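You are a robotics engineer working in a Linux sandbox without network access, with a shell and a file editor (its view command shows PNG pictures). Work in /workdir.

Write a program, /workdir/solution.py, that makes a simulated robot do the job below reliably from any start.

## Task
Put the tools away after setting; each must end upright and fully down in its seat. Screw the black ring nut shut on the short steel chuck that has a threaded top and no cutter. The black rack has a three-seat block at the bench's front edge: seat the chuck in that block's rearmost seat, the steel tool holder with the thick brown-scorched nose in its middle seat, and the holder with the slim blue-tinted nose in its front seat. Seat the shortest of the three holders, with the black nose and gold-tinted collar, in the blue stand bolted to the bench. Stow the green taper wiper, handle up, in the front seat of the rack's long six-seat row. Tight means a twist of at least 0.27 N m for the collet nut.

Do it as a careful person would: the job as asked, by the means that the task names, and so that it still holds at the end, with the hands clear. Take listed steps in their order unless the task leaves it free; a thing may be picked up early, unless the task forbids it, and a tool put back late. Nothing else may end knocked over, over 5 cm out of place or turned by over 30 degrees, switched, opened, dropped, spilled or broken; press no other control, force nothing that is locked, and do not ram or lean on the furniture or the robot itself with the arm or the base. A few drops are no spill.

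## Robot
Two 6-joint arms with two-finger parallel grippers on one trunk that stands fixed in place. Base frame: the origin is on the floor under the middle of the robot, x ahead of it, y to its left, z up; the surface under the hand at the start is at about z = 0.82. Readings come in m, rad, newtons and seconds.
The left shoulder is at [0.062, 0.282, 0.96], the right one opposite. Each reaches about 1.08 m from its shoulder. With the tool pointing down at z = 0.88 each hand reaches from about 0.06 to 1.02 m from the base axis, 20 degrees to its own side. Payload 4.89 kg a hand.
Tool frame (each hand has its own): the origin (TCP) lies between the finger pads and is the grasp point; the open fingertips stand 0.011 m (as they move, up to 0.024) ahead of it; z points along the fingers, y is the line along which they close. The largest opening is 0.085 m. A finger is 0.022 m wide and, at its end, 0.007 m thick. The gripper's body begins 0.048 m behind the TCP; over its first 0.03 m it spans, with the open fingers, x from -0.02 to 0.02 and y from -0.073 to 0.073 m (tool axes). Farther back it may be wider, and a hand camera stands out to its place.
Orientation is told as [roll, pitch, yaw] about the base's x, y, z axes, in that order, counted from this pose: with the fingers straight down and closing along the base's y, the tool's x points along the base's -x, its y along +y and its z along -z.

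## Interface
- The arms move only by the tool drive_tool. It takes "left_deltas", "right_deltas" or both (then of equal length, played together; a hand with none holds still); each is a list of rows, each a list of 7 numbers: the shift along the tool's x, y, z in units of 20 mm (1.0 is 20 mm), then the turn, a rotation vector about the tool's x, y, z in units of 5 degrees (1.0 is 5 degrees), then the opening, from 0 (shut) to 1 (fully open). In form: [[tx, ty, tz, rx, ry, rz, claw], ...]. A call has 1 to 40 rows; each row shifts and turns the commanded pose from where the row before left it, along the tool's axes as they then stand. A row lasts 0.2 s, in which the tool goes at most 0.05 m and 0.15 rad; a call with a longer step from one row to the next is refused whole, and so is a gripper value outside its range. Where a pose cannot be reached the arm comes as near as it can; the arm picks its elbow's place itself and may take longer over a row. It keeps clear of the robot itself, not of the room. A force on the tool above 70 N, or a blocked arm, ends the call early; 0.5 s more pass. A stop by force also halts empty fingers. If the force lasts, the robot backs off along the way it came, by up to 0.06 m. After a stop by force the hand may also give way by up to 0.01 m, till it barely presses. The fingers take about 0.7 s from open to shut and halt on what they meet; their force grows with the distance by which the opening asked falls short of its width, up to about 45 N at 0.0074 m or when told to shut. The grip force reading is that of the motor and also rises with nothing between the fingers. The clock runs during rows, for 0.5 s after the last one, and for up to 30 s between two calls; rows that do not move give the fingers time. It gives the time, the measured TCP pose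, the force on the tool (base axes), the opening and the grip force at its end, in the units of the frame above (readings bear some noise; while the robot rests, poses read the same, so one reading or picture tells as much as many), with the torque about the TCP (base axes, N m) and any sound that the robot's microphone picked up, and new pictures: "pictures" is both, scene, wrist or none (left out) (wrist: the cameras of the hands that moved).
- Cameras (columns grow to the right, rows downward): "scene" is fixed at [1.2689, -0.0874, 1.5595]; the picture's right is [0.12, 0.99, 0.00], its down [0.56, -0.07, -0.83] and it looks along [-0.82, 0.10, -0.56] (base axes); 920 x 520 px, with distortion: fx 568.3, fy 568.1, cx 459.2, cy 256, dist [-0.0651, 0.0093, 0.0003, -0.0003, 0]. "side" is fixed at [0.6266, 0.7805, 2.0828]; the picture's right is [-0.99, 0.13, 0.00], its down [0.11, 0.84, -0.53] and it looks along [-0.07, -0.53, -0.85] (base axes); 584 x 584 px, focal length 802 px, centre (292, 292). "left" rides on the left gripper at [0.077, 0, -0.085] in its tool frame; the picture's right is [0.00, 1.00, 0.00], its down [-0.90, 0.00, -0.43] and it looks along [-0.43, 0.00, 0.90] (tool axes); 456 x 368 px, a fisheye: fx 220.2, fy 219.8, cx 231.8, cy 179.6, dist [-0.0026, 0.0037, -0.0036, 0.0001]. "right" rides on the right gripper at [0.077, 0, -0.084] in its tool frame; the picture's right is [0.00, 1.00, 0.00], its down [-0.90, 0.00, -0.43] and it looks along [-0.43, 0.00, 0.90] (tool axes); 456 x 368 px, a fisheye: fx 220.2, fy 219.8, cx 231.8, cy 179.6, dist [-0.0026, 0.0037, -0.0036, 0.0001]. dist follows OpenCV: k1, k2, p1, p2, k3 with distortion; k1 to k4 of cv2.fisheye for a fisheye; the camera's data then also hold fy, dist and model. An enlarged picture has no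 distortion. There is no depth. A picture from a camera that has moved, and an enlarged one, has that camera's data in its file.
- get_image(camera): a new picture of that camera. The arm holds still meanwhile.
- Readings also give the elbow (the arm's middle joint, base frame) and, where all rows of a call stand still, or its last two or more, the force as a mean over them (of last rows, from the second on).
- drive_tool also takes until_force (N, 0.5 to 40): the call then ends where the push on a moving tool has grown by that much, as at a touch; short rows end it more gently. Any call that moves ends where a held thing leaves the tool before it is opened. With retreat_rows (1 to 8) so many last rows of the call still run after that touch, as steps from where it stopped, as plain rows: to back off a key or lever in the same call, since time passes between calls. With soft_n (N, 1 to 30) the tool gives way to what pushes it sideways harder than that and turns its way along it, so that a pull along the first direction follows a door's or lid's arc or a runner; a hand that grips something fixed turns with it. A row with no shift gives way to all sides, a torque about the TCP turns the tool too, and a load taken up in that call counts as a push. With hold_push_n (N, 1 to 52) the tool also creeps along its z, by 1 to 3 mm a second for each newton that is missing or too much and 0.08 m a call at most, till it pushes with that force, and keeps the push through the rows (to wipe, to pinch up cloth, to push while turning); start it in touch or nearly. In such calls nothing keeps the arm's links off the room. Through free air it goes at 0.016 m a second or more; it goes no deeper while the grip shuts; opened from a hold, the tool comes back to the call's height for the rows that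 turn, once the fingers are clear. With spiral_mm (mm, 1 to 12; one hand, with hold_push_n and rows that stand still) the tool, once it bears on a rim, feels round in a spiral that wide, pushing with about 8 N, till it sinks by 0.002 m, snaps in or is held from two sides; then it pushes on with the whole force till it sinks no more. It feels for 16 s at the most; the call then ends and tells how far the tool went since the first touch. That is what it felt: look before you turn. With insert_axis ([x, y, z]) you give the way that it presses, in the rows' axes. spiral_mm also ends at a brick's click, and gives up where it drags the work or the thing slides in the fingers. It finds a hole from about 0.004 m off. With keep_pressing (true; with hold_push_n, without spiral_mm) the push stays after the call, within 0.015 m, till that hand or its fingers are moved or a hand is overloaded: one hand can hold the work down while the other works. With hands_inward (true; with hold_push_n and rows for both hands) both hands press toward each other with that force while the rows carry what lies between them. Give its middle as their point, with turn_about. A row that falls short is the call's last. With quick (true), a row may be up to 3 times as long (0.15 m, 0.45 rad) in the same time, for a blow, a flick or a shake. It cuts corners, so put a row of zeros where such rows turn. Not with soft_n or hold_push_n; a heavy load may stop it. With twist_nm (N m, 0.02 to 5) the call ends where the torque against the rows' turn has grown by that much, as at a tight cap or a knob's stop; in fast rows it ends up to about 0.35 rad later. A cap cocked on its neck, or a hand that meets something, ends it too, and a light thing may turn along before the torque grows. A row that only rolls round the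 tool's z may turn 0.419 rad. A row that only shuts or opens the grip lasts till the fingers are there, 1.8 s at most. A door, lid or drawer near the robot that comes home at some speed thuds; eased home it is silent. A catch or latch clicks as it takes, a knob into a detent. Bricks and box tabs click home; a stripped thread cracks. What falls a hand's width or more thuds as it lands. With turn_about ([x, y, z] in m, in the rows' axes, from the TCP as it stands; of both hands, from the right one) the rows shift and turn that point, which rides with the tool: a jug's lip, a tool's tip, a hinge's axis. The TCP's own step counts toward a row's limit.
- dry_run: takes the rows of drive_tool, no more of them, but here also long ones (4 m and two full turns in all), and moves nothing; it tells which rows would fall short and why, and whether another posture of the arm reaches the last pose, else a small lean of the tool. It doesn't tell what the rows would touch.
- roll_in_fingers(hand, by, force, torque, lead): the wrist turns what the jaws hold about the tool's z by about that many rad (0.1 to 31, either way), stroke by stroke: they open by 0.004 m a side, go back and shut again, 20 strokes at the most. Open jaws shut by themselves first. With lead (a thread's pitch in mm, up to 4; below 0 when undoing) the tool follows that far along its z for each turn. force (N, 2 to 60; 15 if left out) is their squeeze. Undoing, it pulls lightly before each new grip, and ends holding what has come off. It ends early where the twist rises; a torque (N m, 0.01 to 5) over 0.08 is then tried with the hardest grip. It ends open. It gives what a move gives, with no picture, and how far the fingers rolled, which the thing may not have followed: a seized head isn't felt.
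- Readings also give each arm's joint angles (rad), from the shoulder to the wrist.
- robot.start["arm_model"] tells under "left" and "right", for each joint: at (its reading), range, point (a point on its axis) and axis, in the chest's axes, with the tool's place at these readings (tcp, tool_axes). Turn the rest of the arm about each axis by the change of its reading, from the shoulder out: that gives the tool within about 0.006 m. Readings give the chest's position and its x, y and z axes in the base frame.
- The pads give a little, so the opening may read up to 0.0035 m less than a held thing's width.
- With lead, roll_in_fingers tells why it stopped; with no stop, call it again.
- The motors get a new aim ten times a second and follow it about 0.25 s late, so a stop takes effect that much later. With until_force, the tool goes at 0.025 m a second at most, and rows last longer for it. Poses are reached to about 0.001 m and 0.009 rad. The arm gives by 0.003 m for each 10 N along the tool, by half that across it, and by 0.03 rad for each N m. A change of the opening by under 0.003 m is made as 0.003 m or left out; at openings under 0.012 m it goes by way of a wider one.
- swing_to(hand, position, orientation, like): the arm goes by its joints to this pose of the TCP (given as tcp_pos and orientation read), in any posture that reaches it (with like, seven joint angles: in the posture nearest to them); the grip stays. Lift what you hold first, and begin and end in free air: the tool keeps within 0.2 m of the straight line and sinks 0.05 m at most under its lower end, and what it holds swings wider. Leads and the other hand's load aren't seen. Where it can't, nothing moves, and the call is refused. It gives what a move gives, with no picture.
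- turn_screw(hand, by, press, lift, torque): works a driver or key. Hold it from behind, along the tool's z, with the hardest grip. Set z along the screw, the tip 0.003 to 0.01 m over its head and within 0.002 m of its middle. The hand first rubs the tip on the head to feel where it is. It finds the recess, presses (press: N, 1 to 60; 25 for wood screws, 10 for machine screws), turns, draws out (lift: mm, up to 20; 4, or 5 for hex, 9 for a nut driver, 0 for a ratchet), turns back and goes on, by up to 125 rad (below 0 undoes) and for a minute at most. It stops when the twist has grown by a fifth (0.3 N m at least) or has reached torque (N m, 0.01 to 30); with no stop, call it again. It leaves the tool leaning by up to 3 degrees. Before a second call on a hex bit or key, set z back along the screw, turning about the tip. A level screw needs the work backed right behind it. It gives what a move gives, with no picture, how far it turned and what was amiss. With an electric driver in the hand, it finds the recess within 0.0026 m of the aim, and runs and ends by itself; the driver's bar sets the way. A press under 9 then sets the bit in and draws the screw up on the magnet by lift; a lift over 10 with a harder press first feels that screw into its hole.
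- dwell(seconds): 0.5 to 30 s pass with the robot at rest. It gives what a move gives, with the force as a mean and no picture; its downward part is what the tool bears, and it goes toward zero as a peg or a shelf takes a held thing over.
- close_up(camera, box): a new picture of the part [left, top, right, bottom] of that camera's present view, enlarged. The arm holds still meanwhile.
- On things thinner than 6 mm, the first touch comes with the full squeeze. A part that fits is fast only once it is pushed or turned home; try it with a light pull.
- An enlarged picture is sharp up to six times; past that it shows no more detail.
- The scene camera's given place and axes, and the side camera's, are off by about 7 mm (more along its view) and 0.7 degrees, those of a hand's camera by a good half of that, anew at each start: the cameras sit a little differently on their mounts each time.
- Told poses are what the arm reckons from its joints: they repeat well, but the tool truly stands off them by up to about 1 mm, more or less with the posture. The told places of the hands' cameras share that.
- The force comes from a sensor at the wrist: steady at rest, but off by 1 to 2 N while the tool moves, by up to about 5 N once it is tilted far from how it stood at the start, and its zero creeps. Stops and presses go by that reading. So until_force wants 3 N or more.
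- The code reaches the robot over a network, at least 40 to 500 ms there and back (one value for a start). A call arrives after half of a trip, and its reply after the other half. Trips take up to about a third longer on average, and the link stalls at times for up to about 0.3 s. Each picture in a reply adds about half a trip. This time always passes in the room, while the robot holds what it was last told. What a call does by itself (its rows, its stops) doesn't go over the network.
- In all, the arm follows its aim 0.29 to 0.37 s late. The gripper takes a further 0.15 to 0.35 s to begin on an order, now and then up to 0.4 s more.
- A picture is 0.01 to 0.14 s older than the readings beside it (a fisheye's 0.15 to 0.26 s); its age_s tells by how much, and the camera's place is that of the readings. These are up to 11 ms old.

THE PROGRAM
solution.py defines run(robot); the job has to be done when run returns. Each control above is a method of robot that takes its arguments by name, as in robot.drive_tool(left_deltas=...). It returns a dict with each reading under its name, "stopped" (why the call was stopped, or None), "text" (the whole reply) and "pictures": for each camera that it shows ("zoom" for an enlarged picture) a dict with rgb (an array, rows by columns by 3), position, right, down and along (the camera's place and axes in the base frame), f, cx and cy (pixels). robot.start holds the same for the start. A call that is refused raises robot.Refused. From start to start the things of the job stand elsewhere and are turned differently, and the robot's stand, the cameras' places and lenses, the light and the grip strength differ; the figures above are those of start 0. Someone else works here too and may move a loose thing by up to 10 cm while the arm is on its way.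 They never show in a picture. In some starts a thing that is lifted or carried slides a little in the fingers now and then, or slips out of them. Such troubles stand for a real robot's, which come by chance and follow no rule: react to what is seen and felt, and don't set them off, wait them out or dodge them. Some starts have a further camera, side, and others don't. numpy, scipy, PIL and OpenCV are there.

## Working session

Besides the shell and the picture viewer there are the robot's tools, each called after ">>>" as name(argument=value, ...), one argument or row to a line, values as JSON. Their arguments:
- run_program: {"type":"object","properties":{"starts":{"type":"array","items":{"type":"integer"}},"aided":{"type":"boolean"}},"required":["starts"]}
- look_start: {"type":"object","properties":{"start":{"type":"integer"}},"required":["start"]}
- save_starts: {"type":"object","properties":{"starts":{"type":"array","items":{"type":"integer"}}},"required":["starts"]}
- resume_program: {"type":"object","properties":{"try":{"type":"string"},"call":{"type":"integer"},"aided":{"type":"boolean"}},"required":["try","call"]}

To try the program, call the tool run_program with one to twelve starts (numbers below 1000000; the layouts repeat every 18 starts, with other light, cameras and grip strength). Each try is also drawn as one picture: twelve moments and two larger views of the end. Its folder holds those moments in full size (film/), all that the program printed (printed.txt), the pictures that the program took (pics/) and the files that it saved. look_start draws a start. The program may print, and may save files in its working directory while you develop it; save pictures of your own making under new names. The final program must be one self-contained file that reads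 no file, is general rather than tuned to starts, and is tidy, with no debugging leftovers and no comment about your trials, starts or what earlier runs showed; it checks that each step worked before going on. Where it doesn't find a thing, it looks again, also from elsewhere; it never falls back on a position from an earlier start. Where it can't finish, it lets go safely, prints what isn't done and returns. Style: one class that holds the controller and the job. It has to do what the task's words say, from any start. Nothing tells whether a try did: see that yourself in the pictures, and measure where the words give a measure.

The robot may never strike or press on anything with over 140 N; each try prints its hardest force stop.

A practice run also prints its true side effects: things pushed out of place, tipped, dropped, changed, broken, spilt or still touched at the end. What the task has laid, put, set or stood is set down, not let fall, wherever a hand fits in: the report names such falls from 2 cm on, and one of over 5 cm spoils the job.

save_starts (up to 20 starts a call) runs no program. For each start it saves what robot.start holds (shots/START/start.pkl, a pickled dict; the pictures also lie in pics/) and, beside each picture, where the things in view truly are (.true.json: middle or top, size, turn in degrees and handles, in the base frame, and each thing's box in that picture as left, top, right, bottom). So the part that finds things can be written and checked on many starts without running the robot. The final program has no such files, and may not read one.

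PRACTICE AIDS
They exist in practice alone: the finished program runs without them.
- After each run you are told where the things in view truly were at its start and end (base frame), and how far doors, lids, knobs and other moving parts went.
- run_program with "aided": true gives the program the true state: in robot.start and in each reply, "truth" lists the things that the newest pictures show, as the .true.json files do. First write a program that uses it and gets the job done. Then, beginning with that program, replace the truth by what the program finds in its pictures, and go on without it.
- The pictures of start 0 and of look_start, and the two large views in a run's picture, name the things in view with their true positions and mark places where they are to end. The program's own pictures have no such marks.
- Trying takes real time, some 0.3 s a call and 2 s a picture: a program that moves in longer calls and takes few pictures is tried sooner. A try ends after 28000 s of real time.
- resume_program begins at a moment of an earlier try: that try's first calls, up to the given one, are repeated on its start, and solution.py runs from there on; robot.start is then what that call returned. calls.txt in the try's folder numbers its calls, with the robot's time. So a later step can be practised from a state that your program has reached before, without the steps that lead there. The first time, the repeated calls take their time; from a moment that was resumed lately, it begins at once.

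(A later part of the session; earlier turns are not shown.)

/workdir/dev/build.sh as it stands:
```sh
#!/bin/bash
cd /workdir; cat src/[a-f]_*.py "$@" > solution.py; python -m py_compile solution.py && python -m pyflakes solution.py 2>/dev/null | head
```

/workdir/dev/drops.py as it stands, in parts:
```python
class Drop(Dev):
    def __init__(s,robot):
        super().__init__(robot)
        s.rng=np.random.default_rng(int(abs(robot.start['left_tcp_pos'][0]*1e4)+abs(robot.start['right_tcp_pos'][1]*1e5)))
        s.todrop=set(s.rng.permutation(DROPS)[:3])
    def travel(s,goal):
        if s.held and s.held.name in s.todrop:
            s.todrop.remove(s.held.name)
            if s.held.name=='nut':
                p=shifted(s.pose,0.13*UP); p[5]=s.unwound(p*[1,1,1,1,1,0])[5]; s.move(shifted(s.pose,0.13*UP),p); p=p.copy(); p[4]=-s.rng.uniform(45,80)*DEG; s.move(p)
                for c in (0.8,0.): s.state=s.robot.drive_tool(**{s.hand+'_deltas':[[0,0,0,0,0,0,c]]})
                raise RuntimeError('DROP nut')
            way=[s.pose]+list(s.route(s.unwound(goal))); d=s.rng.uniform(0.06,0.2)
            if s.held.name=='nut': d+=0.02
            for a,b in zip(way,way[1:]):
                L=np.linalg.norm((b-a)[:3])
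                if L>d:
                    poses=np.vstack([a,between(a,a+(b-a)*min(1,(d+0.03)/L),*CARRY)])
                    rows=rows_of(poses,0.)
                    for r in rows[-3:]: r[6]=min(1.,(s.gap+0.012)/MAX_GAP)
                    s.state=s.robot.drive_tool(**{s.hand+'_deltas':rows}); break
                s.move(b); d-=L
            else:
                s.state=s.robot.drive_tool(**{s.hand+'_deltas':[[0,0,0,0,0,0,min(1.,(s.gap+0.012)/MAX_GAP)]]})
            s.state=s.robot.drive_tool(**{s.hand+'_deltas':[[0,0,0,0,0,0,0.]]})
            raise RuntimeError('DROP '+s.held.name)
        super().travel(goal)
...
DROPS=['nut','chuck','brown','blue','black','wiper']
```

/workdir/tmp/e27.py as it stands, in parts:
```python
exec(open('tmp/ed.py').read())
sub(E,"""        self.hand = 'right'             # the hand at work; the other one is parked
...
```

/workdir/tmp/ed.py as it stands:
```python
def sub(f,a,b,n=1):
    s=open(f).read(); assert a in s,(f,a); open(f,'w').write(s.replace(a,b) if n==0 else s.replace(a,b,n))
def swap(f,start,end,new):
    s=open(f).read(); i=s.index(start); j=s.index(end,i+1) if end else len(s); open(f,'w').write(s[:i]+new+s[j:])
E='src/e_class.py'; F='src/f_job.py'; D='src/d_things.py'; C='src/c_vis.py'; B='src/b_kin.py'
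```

>>> run_program(
  starts=[38,39,40,41,42,43,44,45,46,47,48,49],
)

```text
start 38: the program ran to its end; ended at 502 s after 248 calls; force stops 0; side effects: none; picture: runs/023_start38/film.png
truly, at the start (base frame, m): collet chuck middle [0.82, 0.12, 0.882], turned -90.0 degrees; taper wiper middle [0.654, 0.13, 0.873], turned -13.0 degrees; rack seat 7 top [0.57, 0.455, 1.008], turned -90.0 degrees; rack seat 3 top [0.754, 0.317, 1.008], turned -90.0 degrees; tool holder middle [0.612, -0.263, 0.907], turned 101.0 degrees; rack seat 2 top [0.649, 0.311, 1.008], turned -90.0 degrees; tool holder middle [0.621, -0.135, 0.912], turned 101.0 degrees; rack seat 1 top [0.562, 0.303, 1.008], turned -90.0 degrees; tool holder middle [0.614, -0.022, 0.897], turned 133.0 degrees; assembly stand top [0.82, 0.12, 0.832], turned -90.0 degrees; collet nut middle [0.72, -0.1, 0.831], turned -90.0 degrees
truly, at the end (base frame, m): collet chuck middle [0.753, 0.317, 1.057], turned -94.0 degrees; taper wiper middle [0.57, 0.455, 1.064], turned -9.0 degrees; rack seat 7 top [0.57, 0.455, 1.008], turned -90.0 degrees; rack seat 3 top [0.754, 0.317, 1.008], turned -90.0 degrees; tool holder middle [0.649, 0.311, 1.095], turned -180.0 degrees; rack seat 2 top [0.649, 0.311, 1.008], turned -90.0 degrees; tool holder middle [0.563, 0.303, 1.1], turned 161.0 degrees; rack seat 1 top [0.562, 0.303, 1.008], turned -90.0 degrees; tool holder middle [0.819, 0.12, 0.91], turned 129.0 degrees; assembly stand top [0.82, 0.12, 0.832], turned -90.0 degrees
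All is put away.
#58 collet nut slipped; T0.46; #186 black-nosed holder slid

start 39: the program ran to its end; ended at 461 s after 212 calls; force stops 0; side effects: none; picture: runs/023_start39/film.png
truly, at the start (base frame, m): collet chuck middle [0.72, 0.12, 0.882], turned -90.0 degrees; taper wiper middle [0.576, 0.123, 0.873], turned 111.0 degrees; rack seat 7 top [0.47, 0.455, 1.008], turned -90.0 degrees; rack seat 3 top [0.654, 0.317, 1.008], turned -90.0 degrees; tool holder middle [0.509, -0.265, 0.907], turned 47.0 degrees; rack seat 2 top [0.549, 0.311, 1.008], turned -90.0 degrees; tool holder middle [0.526, -0.122, 0.912], turned -99.0 degrees; rack seat 1 top [0.462, 0.303, 1.008], turned -90.0 degrees; tool holder middle [0.535, 0.003, 0.897], turned -52.0 degrees; assembly stand top [0.72, 0.12, 0.832], turned -90.0 degrees
truly, at the end (base frame, m): collet chuck middle [0.654, 0.316, 1.057], turned -88.0 degrees; taper wiper middle [0.47, 0.455, 1.064], turned 131.0 degrees; rack seat 7 top [0.47, 0.455, 1.008], turned -90.0 degrees; rack seat 3 top [0.654, 0.317, 1.008], turned -90.0 degrees; tool holder middle [0.549, 0.311, 1.095], turned 126.0 degrees; rack seat 2 top [0.549, 0.311, 1.008], turned -90.0 degrees; tool holder middle [0.462, 0.304, 1.1], turned -39.0 degrees; rack seat 1 top [0.462, 0.303, 1.008], turned -90.0 degrees; tool holder middle [0.72, 0.119, 0.91], turned -53.0 degrees; assembly stand top [0.72, 0.12, 0.832], turned -90.0 degrees
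All is put away.
T0.45

start 40: the program ran to its end; ended at 453 s after 226 calls; force stops 0; side effects: none; picture: runs/023_start40/film.png
truly, at the start (base frame, m): collet chuck middle [0.77, 0.07, 0.882], turned -90.0 degrees; taper wiper middle [0.537, 0.096, 0.873], turned -161.0 degrees; rack seat 7 top [0.52, 0.405, 1.008], turned -90.0 degrees; rack seat 3 top [0.704, 0.267, 1.008], turned -90.0 degrees; tool holder middle [0.57, -0.419, 0.907], turned -68.0 degrees; rack seat 2 top [0.599, 0.261, 1.008], turned -90.0 degrees; tool holder middle [0.559, -0.175, 0.912], turned -69.0 degrees; rack seat 1 top [0.512, 0.253, 1.008], turned -90.0 degrees; tool holder middle [0.562, -0.079, 0.897], turned 164.0 degrees; assembly stand top [0.77, 0.07, 0.832], turned -90.0 degrees
truly, at the end (base frame, m): collet chuck middle [0.704, 0.266, 1.057], turned -91.0 degrees; taper wiper middle [0.521, 0.405, 1.064], turned -153.0 degrees; rack seat 7 top [0.52, 0.405, 1.008], turned -90.0 degrees; rack seat 3 top [0.704, 0.267, 1.008], turned -90.0 degrees; tool holder middle [0.599, 0.262, 1.095], turned 22.0 degrees; rack seat 2 top [0.599, 0.261, 1.008], turned -90.0 degrees; tool holder middle [0.512, 0.254, 1.1], turned -9.0 degrees; rack seat 1 top [0.512, 0.253, 1.008], turned -90.0 degrees; tool holder middle [0.77, 0.07, 0.91], turned 163.0 degrees; assembly stand top [0.77, 0.07, 0.832], turned -90.0 degrees
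All is put away.
T0.52; #181 taper wiper has moved; wiper moved 0.07

start 41: the program ran to its end; ended at 481 s after 233 calls; force stops 0; side effects: none; picture: runs/023_start41/film.png
truly, at the start (base frame, m): collet chuck middle [0.77, 0.07, 0.882], turned -90.0 degrees; taper wiper middle [0.539, 0.07, 0.873], turned -6.0 degrees; rack seat 7 top [0.52, 0.405, 1.008], turned -90.0 degrees; rack seat 3 top [0.704, 0.267, 1.008], turned -90.0 degrees; tool holder middle [0.557, -0.393, 0.907], turned 169.0 degrees; rack seat 2 top [0.599, 0.261, 1.008], turned -90.0 degrees; tool holder middle [0.585, -0.175, 0.912], turned 12.0 degrees; rack seat 1 top [0.512, 0.253, 1.008], turned -90.0 degrees; tool holder middle [0.599, -0.079, 0.897], turned 177.0 degrees; assembly stand top [0.77, 0.07, 0.832], turned -90.0 degrees
truly, at the end (base frame, m): collet chuck middle [0.703, 0.267, 1.057], turned -84.0 degrees; taper wiper middle [0.52, 0.404, 1.064], turned -5.0 degrees; rack seat 7 top [0.52, 0.405, 1.008], turned -90.0 degrees; rack seat 3 top [0.704, 0.267, 1.008], turned -90.0 degrees; tool holder middle [0.599, 0.261, 1.095], turned -99.0 degrees; rack seat 2 top [0.599, 0.261, 1.008], turned -90.0 degrees; tool holder middle [0.513, 0.253, 1.1], turned 73.0 degrees; rack seat 1 top [0.512, 0.253, 1.008], turned -90.0 degrees; tool holder middle [0.77, 0.07, 0.91], turned 177.0 degrees; assembly stand top [0.77, 0.07, 0.832], turned -90.0 degrees
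All is put away.
#58 collet nut slipped; T0.42

start 42: the program ran to its end; ended at 447 s after 211 calls; force stops 0; side effects: none; picture: runs/023_start42/film.png
truly, at the start (base frame, m): collet chuck middle [0.77, 0.07, 0.882], turned -90.0 degrees; taper wiper middle [0.545, 0.037, 0.873], turned 70.0 degrees; rack seat 7 top [0.52, 0.405, 1.008], turned -90.0 degrees; rack seat 3 top [0.704, 0.267, 1.008], turned -90.0 degrees; tool holder middle [0.563, -0.372, 0.907], turned -168.0 degrees; rack seat 2 top [0.599, 0.261, 1.008], turned -90.0 degrees; tool holder middle [0.582, -0.167, 0.912], turned -20.0 degrees; rack seat 1 top [0.512, 0.253, 1.008], turned -90.0 degrees; tool holder middle [0.556, -0.067, 0.897], turned 99.0 degrees; assembly stand top [0.77, 0.07, 0.832], turned -90.0 degrees
truly, at the end (base frame, m): collet chuck middle [0.704, 0.267, 1.057], turned -86.0 degrees; taper wiper middle [0.52, 0.405, 1.064], turned 70.0 degrees; rack seat 7 top [0.52, 0.405, 1.008], turned -90.0 degrees; rack seat 3 top [0.704, 0.267, 1.008], turned -90.0 degrees; tool holder middle [0.599, 0.261, 1.095], turned -77.0 degrees; rack seat 2 top [0.599, 0.261, 1.008], turned -90.0 degrees; tool holder middle [0.512, 0.253, 1.1], turned 40.0 degrees; rack seat 1 top [0.512, 0.253, 1.008], turned -90.0 degrees; tool holder middle [0.771, 0.07, 0.91], turned 98.0 degrees; assembly stand top [0.77, 0.07, 0.832], turned -90.0 degrees
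All is put away.
T0.48

start 43: the program ran to its end; ended at 436 s after 209 calls; force stops 0; side effects: none; picture: runs/023_start43/film.png
truly, at the start (base frame, m): collet chuck middle [0.77, 0.07, 0.882], turned -90.0 degrees; taper wiper middle [0.455, 0.042, 0.873], turned -87.0 degrees; rack seat 7 top [0.52, 0.405, 1.008], turned -90.0 degrees; rack seat 3 top [0.704, 0.267, 1.008], turned -90.0 degrees; tool holder middle [0.581, -0.404, 0.907], turned -171.0 degrees; rack seat 2 top [0.599, 0.261, 1.008], turned -90.0 degrees; tool holder middle [0.575, -0.2, 0.912], turned -90.0 degrees; rack seat 1 top [0.512, 0.253, 1.008], turned -90.0 degrees; tool holder middle [0.619, -0.048, 0.897], turned -114.0 degrees; assembly stand top [0.77, 0.07, 0.832], turned -90.0 degrees
truly, at the end (base frame, m): collet chuck middle [0.703, 0.267, 1.057], turned -91.0 degrees; taper wiper middle [0.52, 0.405, 1.064], turned -77.0 degrees; rack seat 7 top [0.52, 0.405, 1.008], turned -90.0 degrees; rack seat 3 top [0.704, 0.267, 1.008], turned -90.0 degrees; tool holder middle [0.6, 0.262, 1.095], turned -81.0 degrees; rack seat 2 top [0.599, 0.261, 1.008], turned -90.0 degrees; tool holder middle [0.512, 0.254, 1.1], turned -30.0 degrees; rack seat 1 top [0.512, 0.253, 1.008], turned -90.0 degrees; tool holder middle [0.77, 0.07, 0.91], turned -114.0 degrees; assembly stand top [0.77, 0.07, 0.832], turned -90.0 degrees
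All is put away.
T0.48

start 44: the program ran to its end; ended at 449 s after 215 calls; force stops 0; side effects: none; picture: runs/023_start44/film.png
truly, at the start (base frame, m): collet chuck middle [0.77, 0.07, 0.882], turned -90.0 degrees; taper wiper middle [0.505, 0.082, 0.873], turned -140.0 degrees; rack seat 7 top [0.52, 0.405, 1.008], turned -90.0 degrees; rack seat 3 top [0.704, 0.267, 1.008], turned -90.0 degrees; tool holder middle [0.582, -0.286, 0.907], turned 110.0 degrees; rack seat 2 top [0.599, 0.261, 1.008], turned -90.0 degrees; tool holder middle [0.57, -0.17, 0.912], turned -176.0 degrees; rack seat 1 top [0.512, 0.253, 1.008], turned -90.0 degrees; tool holder middle [0.576, -0.076, 0.897], turned -10.0 degrees; assembly stand top [0.77, 0.07, 0.832], turned -90.0 degrees
truly, at the end (base frame, m): collet chuck middle [0.705, 0.267, 1.057], turned -81.0 degrees; taper wiper middle [0.521, 0.405, 1.064], turned -120.0 degrees; rack seat 7 top [0.52, 0.405, 1.008], turned -90.0 degrees; rack seat 3 top [0.704, 0.267, 1.008], turned -90.0 degrees; tool holder middle [0.599, 0.262, 1.095], turned 170.0 degrees; rack seat 2 top [0.599, 0.261, 1.008], turned -90.0 degrees; tool holder middle [0.512, 0.253, 1.1], turned -120.0 degrees; rack seat 1 top [0.512, 0.253, 1.008], turned -90.0 degrees; tool holder middle [0.77, 0.07, 0.91], turned -10.0 degrees; assembly stand top [0.77, 0.07, 0.832], turned -90.0 degrees
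All is put away.
T0.41

start 45: the program ran to its end; ended at 713 s after 317 calls; force stops 0; side effects: none; picture: runs/023_start45/film.png
truly, at the start (base frame, m): collet chuck middle [0.77, 0.07, 0.882], turned -90.0 degrees; taper wiper middle [0.566, 0.076, 0.873], turned 117.0 degrees; rack seat 7 top [0.52, 0.405, 1.008], turned -90.0 degrees; rack seat 3 top [0.704, 0.267, 1.008], turned -90.0 degrees; tool holder middle [0.585, -0.357, 0.907], turned -33.0 degrees; rack seat 2 top [0.599, 0.261, 1.008], turned -90.0 degrees; tool holder middle [0.584, -0.159, 0.912], turned 15.0 degrees; rack seat 1 top [0.512, 0.253, 1.008], turned -90.0 degrees; tool holder middle [0.611, -0.04, 0.897], turned -171.0 degrees; assembly stand top [0.77, 0.07, 0.832], turned -90.0 degrees
truly, at the end (base frame, m): collet chuck middle [0.705, 0.267, 1.057], turned -84.0 degrees; taper wiper middle [0.52, 0.405, 1.064], turned 132.0 degrees; rack seat 7 top [0.52, 0.405, 1.008], turned -90.0 degrees; rack seat 3 top [0.704, 0.267, 1.008], turned -90.0 degrees; tool holder middle [0.599, 0.261, 1.095], turned 17.0 degrees; rack seat 2 top [0.599, 0.261, 1.008], turned -90.0 degrees; tool holder middle [0.512, 0.253, 1.1], turned 125.0 degrees; rack seat 1 top [0.512, 0.253, 1.008], turned -90.0 degrees; tool holder middle [0.769, 0.07, 0.91], turned -171.0 degrees; assembly stand top [0.77, 0.07, 0.832], turned -90.0 degrees
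All is put away.
T0.50; #126 brown-nosed holder slipped; #146 brown-nosed holder slipped; #185 blue-nosed holder slipped; blue@90; #275 taper wiper has moved; wiper moved 0.10

start 46: the program ran to its end; ended at 492 s after 224 calls; force stops 0; side effects: none; picture: runs/023_start46/film.png
truly, at the start (base frame, m): collet chuck middle [0.77, 0.07, 0.882], turned -90.0 degrees; taper wiper middle [0.472, 0.047, 0.873], turned -160.0 degrees; rack seat 7 top [0.52, 0.405, 1.008], turned -90.0 degrees; rack seat 3 top [0.704, 0.267, 1.008], turned -90.0 degrees; tool holder middle [0.574, -0.359, 0.907], turned 108.0 degrees; rack seat 2 top [0.599, 0.261, 1.008], turned -90.0 degrees; tool holder middle [0.572, -0.183, 0.912], turned 57.0 degrees; rack seat 1 top [0.512, 0.253, 1.008], turned -90.0 degrees; tool holder middle [0.62, -0.049, 0.897], turned -137.0 degrees; assembly stand top [0.77, 0.07, 0.832], turned -90.0 degrees
truly, at the end (base frame, m): collet chuck middle [0.704, 0.266, 1.057], turned -87.0 degrees; taper wiper middle [0.52, 0.405, 1.064], turned -150.0 degrees; rack seat 7 top [0.52, 0.405, 1.008], turned -90.0 degrees; rack seat 3 top [0.704, 0.267, 1.008], turned -90.0 degrees; tool holder middle [0.6, 0.261, 1.095], turned -170.0 degrees; rack seat 2 top [0.599, 0.261, 1.008], turned -90.0 degrees; tool holder middle [0.513, 0.254, 1.1], turned 117.0 degrees; rack seat 1 top [0.512, 0.253, 1.008], turned -90.0 degrees; tool holder middle [0.771, 0.07, 0.91], turned -137.0 degrees; assembly stand top [0.77, 0.07, 0.832], turned -90.0 degrees
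All is put away.
T0.43

start 47: the program ran to its end; ended at 487 s after 220 calls; force stops 0; side effects: none; picture: runs/023_start47/film.png
truly, at the start (base frame, m): collet chuck middle [0.77, 0.07, 0.882], turned -90.0 degrees; taper wiper middle [0.626, 0.04, 0.873], turned -117.0 degrees; rack seat 7 top [0.52, 0.405, 1.008], turned -90.0 degrees; rack seat 3 top [0.704, 0.267, 1.008], turned -90.0 degrees; tool holder middle [0.57, -0.405, 0.907], turned 85.0 degrees; rack seat 2 top [0.599, 0.261, 1.008], turned -90.0 degrees; tool holder middle [0.569, -0.158, 0.912], turned 138.0 degrees; rack seat 1 top [0.512, 0.253, 1.008], turned -90.0 degrees; tool holder middle [0.527, -0.043, 0.897], turned -176.0 degrees; assembly stand top [0.77, 0.07, 0.832], turned -90.0 degrees
truly, at the end (base frame, m): collet chuck middle [0.703, 0.267, 1.057], turned -85.0 degrees; taper wiper middle [0.521, 0.405, 1.064], turned -87.0 degrees; rack seat 7 top [0.52, 0.405, 1.008], turned -90.0 degrees; rack seat 3 top [0.704, 0.267, 1.008], turned -90.0 degrees; tool holder middle [0.599, 0.261, 1.095], turned 175.0 degrees; rack seat 2 top [0.599, 0.261, 1.008], turned -90.0 degrees; tool holder middle [0.512, 0.253, 1.1], turned -162.0 degrees; rack seat 1 top [0.512, 0.253, 1.008], turned -90.0 degrees; tool holder middle [0.771, 0.07, 0.91], turned -125.0 degrees; assembly stand top [0.77, 0.07, 0.832], turned -90.0 degrees
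All is put away.
T0.47

start 48: the program ran to its end; ended at 606 s after 278 calls; force stops 0; side effects: none; picture: runs/023_start48/film.png
truly, at the start (base frame, m): collet chuck middle [0.72, 0.02, 0.882], turned -90.0 degrees; taper wiper middle [0.562, 0.041, 0.873], turned 104.0 degrees; rack seat 7 top [0.47, 0.355, 1.008], turned -90.0 degrees; rack seat 3 top [0.654, 0.217, 1.008], turned -90.0 degrees; tool holder middle [0.545, -0.413, 0.907], turned 137.0 degrees; rack seat 2 top [0.549, 0.211, 1.008], turned -90.0 degrees; tool holder middle [0.534, -0.239, 0.912], turned 174.0 degrees; rack seat 1 top [0.462, 0.203, 1.008], turned -90.0 degrees; tool holder middle [0.518, -0.129, 0.897], turned -83.0 degrees; assembly stand top [0.72, 0.02, 0.832], turned -90.0 degrees; tube cap middle [0.7, -0.32, 0.906], turned -90.0 degrees; collet nut middle [0.62, -0.2, 0.831], turned -90.0 degrees
truly, at the end (base frame, m): collet chuck middle [0.653, 0.217, 1.057], turned -112.0 degrees; taper wiper middle [0.47, 0.355, 1.064], turned 114.0 degrees; rack seat 7 top [0.47, 0.355, 1.008], turned -90.0 degrees; rack seat 3 top [0.654, 0.217, 1.008], turned -90.0 degrees; tool holder middle [0.549, 0.212, 1.095], turned -142.0 degrees; rack seat 2 top [0.549, 0.211, 1.008], turned -90.0 degrees; tool holder middle [0.462, 0.203, 1.1], turned -116.0 degrees; rack seat 1 top [0.462, 0.203, 1.008], turned -90.0 degrees; tool holder middle [0.72, 0.021, 0.91], turned -33.0 degrees; assembly stand top [0.72, 0.02, 0.832], turned -90.0 degrees
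truly, parts that move: bench scale tare button slides from 0 (shut) to 2 (open) mm: -0 at the start, -0 to -0 on the way, -0 at the end; measure button slides from 0 (shut) to 4 (open) mm: -0 at the start, -0 to -0 on the way, -0 at the end
All is put away.
T0.45; #130 brown-nosed holder slid; #146 brown-nosed holder slipped; brown@102

start 49: the program ran to its end; ended at 419 s after 210 calls; force stops 0; side effects: none; picture: runs/023_start49/film.png
truly, at the start (base frame, m): collet chuck middle [0.72, 0.12, 0.882], turned -90.0 degrees; taper wiper middle [0.435, 0.091, 0.873], turned 160.0 degrees; rack seat 7 top [0.47, 0.455, 1.008], turned -90.0 degrees; rack seat 3 top [0.654, 0.317, 1.008], turned -90.0 degrees; tool holder middle [0.532, -0.368, 0.907], turned 164.0 degrees; rack seat 2 top [0.549, 0.311, 1.008], turned -90.0 degrees; tool holder middle [0.519, -0.125, 0.912], turned -124.0 degrees; rack seat 1 top [0.462, 0.303, 1.008], turned -90.0 degrees; tool holder middle [0.561, 0.0, 0.897], turned 139.0 degrees; assembly stand top [0.72, 0.12, 0.832], turned -90.0 degrees; tube cap middle [0.7, -0.22, 0.906], turned -90.0 degrees; collet nut middle [0.62, -0.1, 0.831], turned -90.0 degrees; 12 mm end mill middle [0.72, -0.099, 0.869], turned -50.0 degrees; 12 mm end mill middle [0.72, -0.061, 0.869], turned -70.0 degrees; end mill tube middle [0.7, -0.22, 0.866], turned -90.0 degrees; 12 mm end mill middle [0.72, -0.023, 0.869], turned -90.0 degrees
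truly, at the end (base frame, m): collet chuck middle [0.654, 0.317, 1.057], turned -88.0 degrees; taper wiper middle [0.47, 0.455, 1.064], turned 180.0 degrees; rack seat 7 top [0.47, 0.455, 1.008], turned -90.0 degrees; rack seat 3 top [0.654, 0.317, 1.008], turned -90.0 degrees; tool holder middle [0.549, 0.311, 1.095], turned -96.0 degrees; rack seat 2 top [0.549, 0.311, 1.008], turned -90.0 degrees; tool holder middle [0.462, 0.303, 1.1], turned -64.0 degrees; rack seat 1 top [0.462, 0.303, 1.008], turned -90.0 degrees; tool holder middle [0.72, 0.12, 0.91], turned 139.0 degrees; assembly stand top [0.72, 0.12, 0.832], turned -90.0 degrees
All is put away.
T0.51
```

View /workdir/runs/023_start45/film.png

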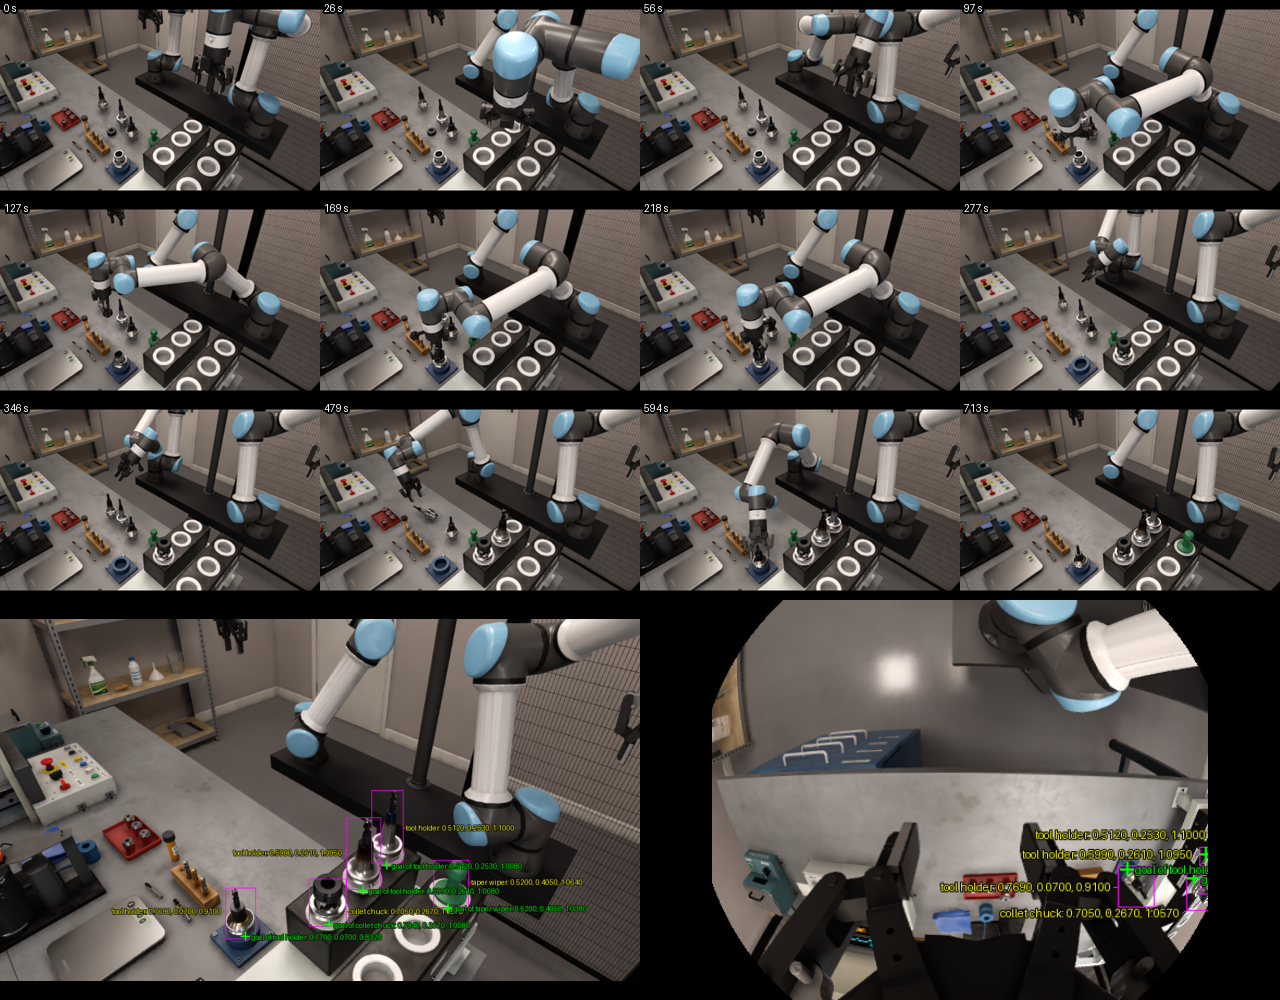

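```bash
cd /workdir; dev/build.sh dev/hooks.py dev/drops.py; for s in 38 41; do grep -B6 -A8 "nut slipped" runs/023_start$s/log.txt | grep -v " look " | cut -c1-200; echo; done
```

```text
#53 recheck nut [ 0.2 -0.  -0. ] 
   #54 t102 l 12 {'until_force': 7} [0.7199, -0.0998, 0.843] [ -0.1   0.2 -20.4] F [0.1, 0.4, 0.3] T [-0.02, 0.04, 0.0] gap 0.0745 0.1 
   #55 t104 l 1  [0.7198, -0.0999, 0.8432] [ -0.2   0.2 -20.4] F [0.3, 0.1, 0.1] T [0.02, 0.04, 0.0] gap 0.0493 34.0 
   #56 t106 l 6  [0.7198, -0.0997, 0.8632] [ -0.2   0.2 -20.4] F [-0.6, 0.1, -2.2] T [0.0, -0.06, -0.02] gap 0.0493 34.3 
   #57 t109 l 10  [0.719, -0.1, 1.0017] [ -0.2   0.2 -20.4] F [0.1, 0.3, -2.1] T [-0.04, 0.04, 0.0] gap 0.0493 34.0 
   #58 t111 l 40  [0.7398, -0.0553, 1.0018] [-0.2  0.2 14. ] F [-0.3, 0.0, -0.4] T [0.0, -0.04, 0.02] gap 0.0029 2.8 stopped in row 9 (left hand): the held thing left the tool; the commanded pose is n
#58 MISHAP the collet nut slipped in the fingers
   #60 t114 l 1  [0.7398, -0.0553, 1.002] [-0.2  0.1 14. ] F [-0.3, -0.2, -0.3] T [0.03, -0.04, 0.01] gap 0.0497 0.0 
   #61 t117 l 8  [0.823, 0.1204, 1.022] [  0.  -19.9   3.8] F [0.4, 0.2, 0.6] T [0.0, 0.06, -0.01] gap 0.0497 0.1 
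   #63 t121 l 16  [0.8195, 0.1177, 1.0225] [  0.3 -20.  -96.7] F [0.3, 0.3, 0.0] T [0.0, 0.07, -0.02] gap 0.0497 0.1 
#64 chuck 
   #65 t124 l 10  [0.6872, 0.0359, 1.0322] [ -0.2 -34.7 -59.8] F [1.3, 1.1, 1.3] T [0.05, 0.25, -0.15] gap 0.0497 0.0 

   #54 t106 l 5  [0.6703, -0.1502, 0.8898] [  0.   -0.1 -19.9] F [0.1, 0.2, 0.2] T [-0.04, 0.01, 0.01] gap 0.0744 0.1 
#55 recheck nut [-0.1  0.3 -0. ] 
   #56 t109 l 12 {'until_force': 7} [0.6692, -0.15, 0.8438] [  0.   -0.1 -19.9] F [-0.2, 0.2, 0.2] T [-0.03, -0.02, 0.0] gap 0.0744 0.1 
   #57 t111 l 1  [0.669, -0.15, 0.844] [  0.1   0.1 -19.9] F [0.1, 0.1, 0.3] T [-0.04, 0.02, 0.01] gap 0.0492 20.3 
   #58 t113 l 6  [0.6688, -0.1498, 0.8639] [  0.    0.1 -19.9] F [-0.2, -0.2, -0.2] T [0.02, -0.03, -0.01] gap 0.0389 0.1 stopped in row 6 (left hand): the held thing left the tool; the commanded pose
#58 MISHAP the collet nut slipped in the fingers
   #60 t116 l 1  [0.6689, -0.1501, 0.8639] [  0.1   0.1 -20. ] F [0.0, -0.2, 0.2] T [0.03, 0.0, -0.01] gap 0.0499 0.1 
   #61 t118 l 7  [0.6689, -0.1498, 0.9337] [  0.1   0.1 -19.9] F [-0.3, 0.0, -0.4] T [-0.01, -0.04, -0.03] gap 0.0499 0.1 
   #62 t121 l 10  [0.7735, 0.0686, 1.0219] [ -0.1 -19.9 -26.2] F [-0.8, 0.5, -0.5] T [-0.06, -0.11, 0.02] gap 0.0499 0.1 
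   #64 t126 l 17  [0.7364, 0.0309, 1.0071] [ -0.2 -50.2  49. ] F [0.5, 0.4, -1.2] T [0.09, 0.04, 0.05] gap 0.0499 0.1 
#65 chuck 
   #66 t130 l 16  [0.6165, -0.1327, 1.0527] [ -0.1 -20.  -18.4] F [-0.6, 0.6, -0.5] T [-0.08, -0.08, 0.01] gap 0.0499 0.0 
```

```bash
cd /workdir; cp dev/drops.py dev/drops2.py; python - <<'E'
exec(open('tmp/ed.py').read())
f='dev/drops2.py'
swap(f,"            if s.held.name=='nut':\n","            way=","")
sub(f,"d=s.rng.uniform(0.06,0.2)","d=s.rng.uniform(0.15,0.9)*np.linalg.norm(np.diff(way,axis=0)[:,:3],axis=1).sum()")
sub(f,"            if s.held.name=='nut': d+=0.02\n","")
sub(f,"s.todrop=set(s.rng.permutation(DROPS)[:3])","s.todrop={'nut',s.rng.permutation(DROPS[1:])[0]}")
E
dev/build.sh dev/hooks.py dev/drops2.py
```

```text
(no output)
```

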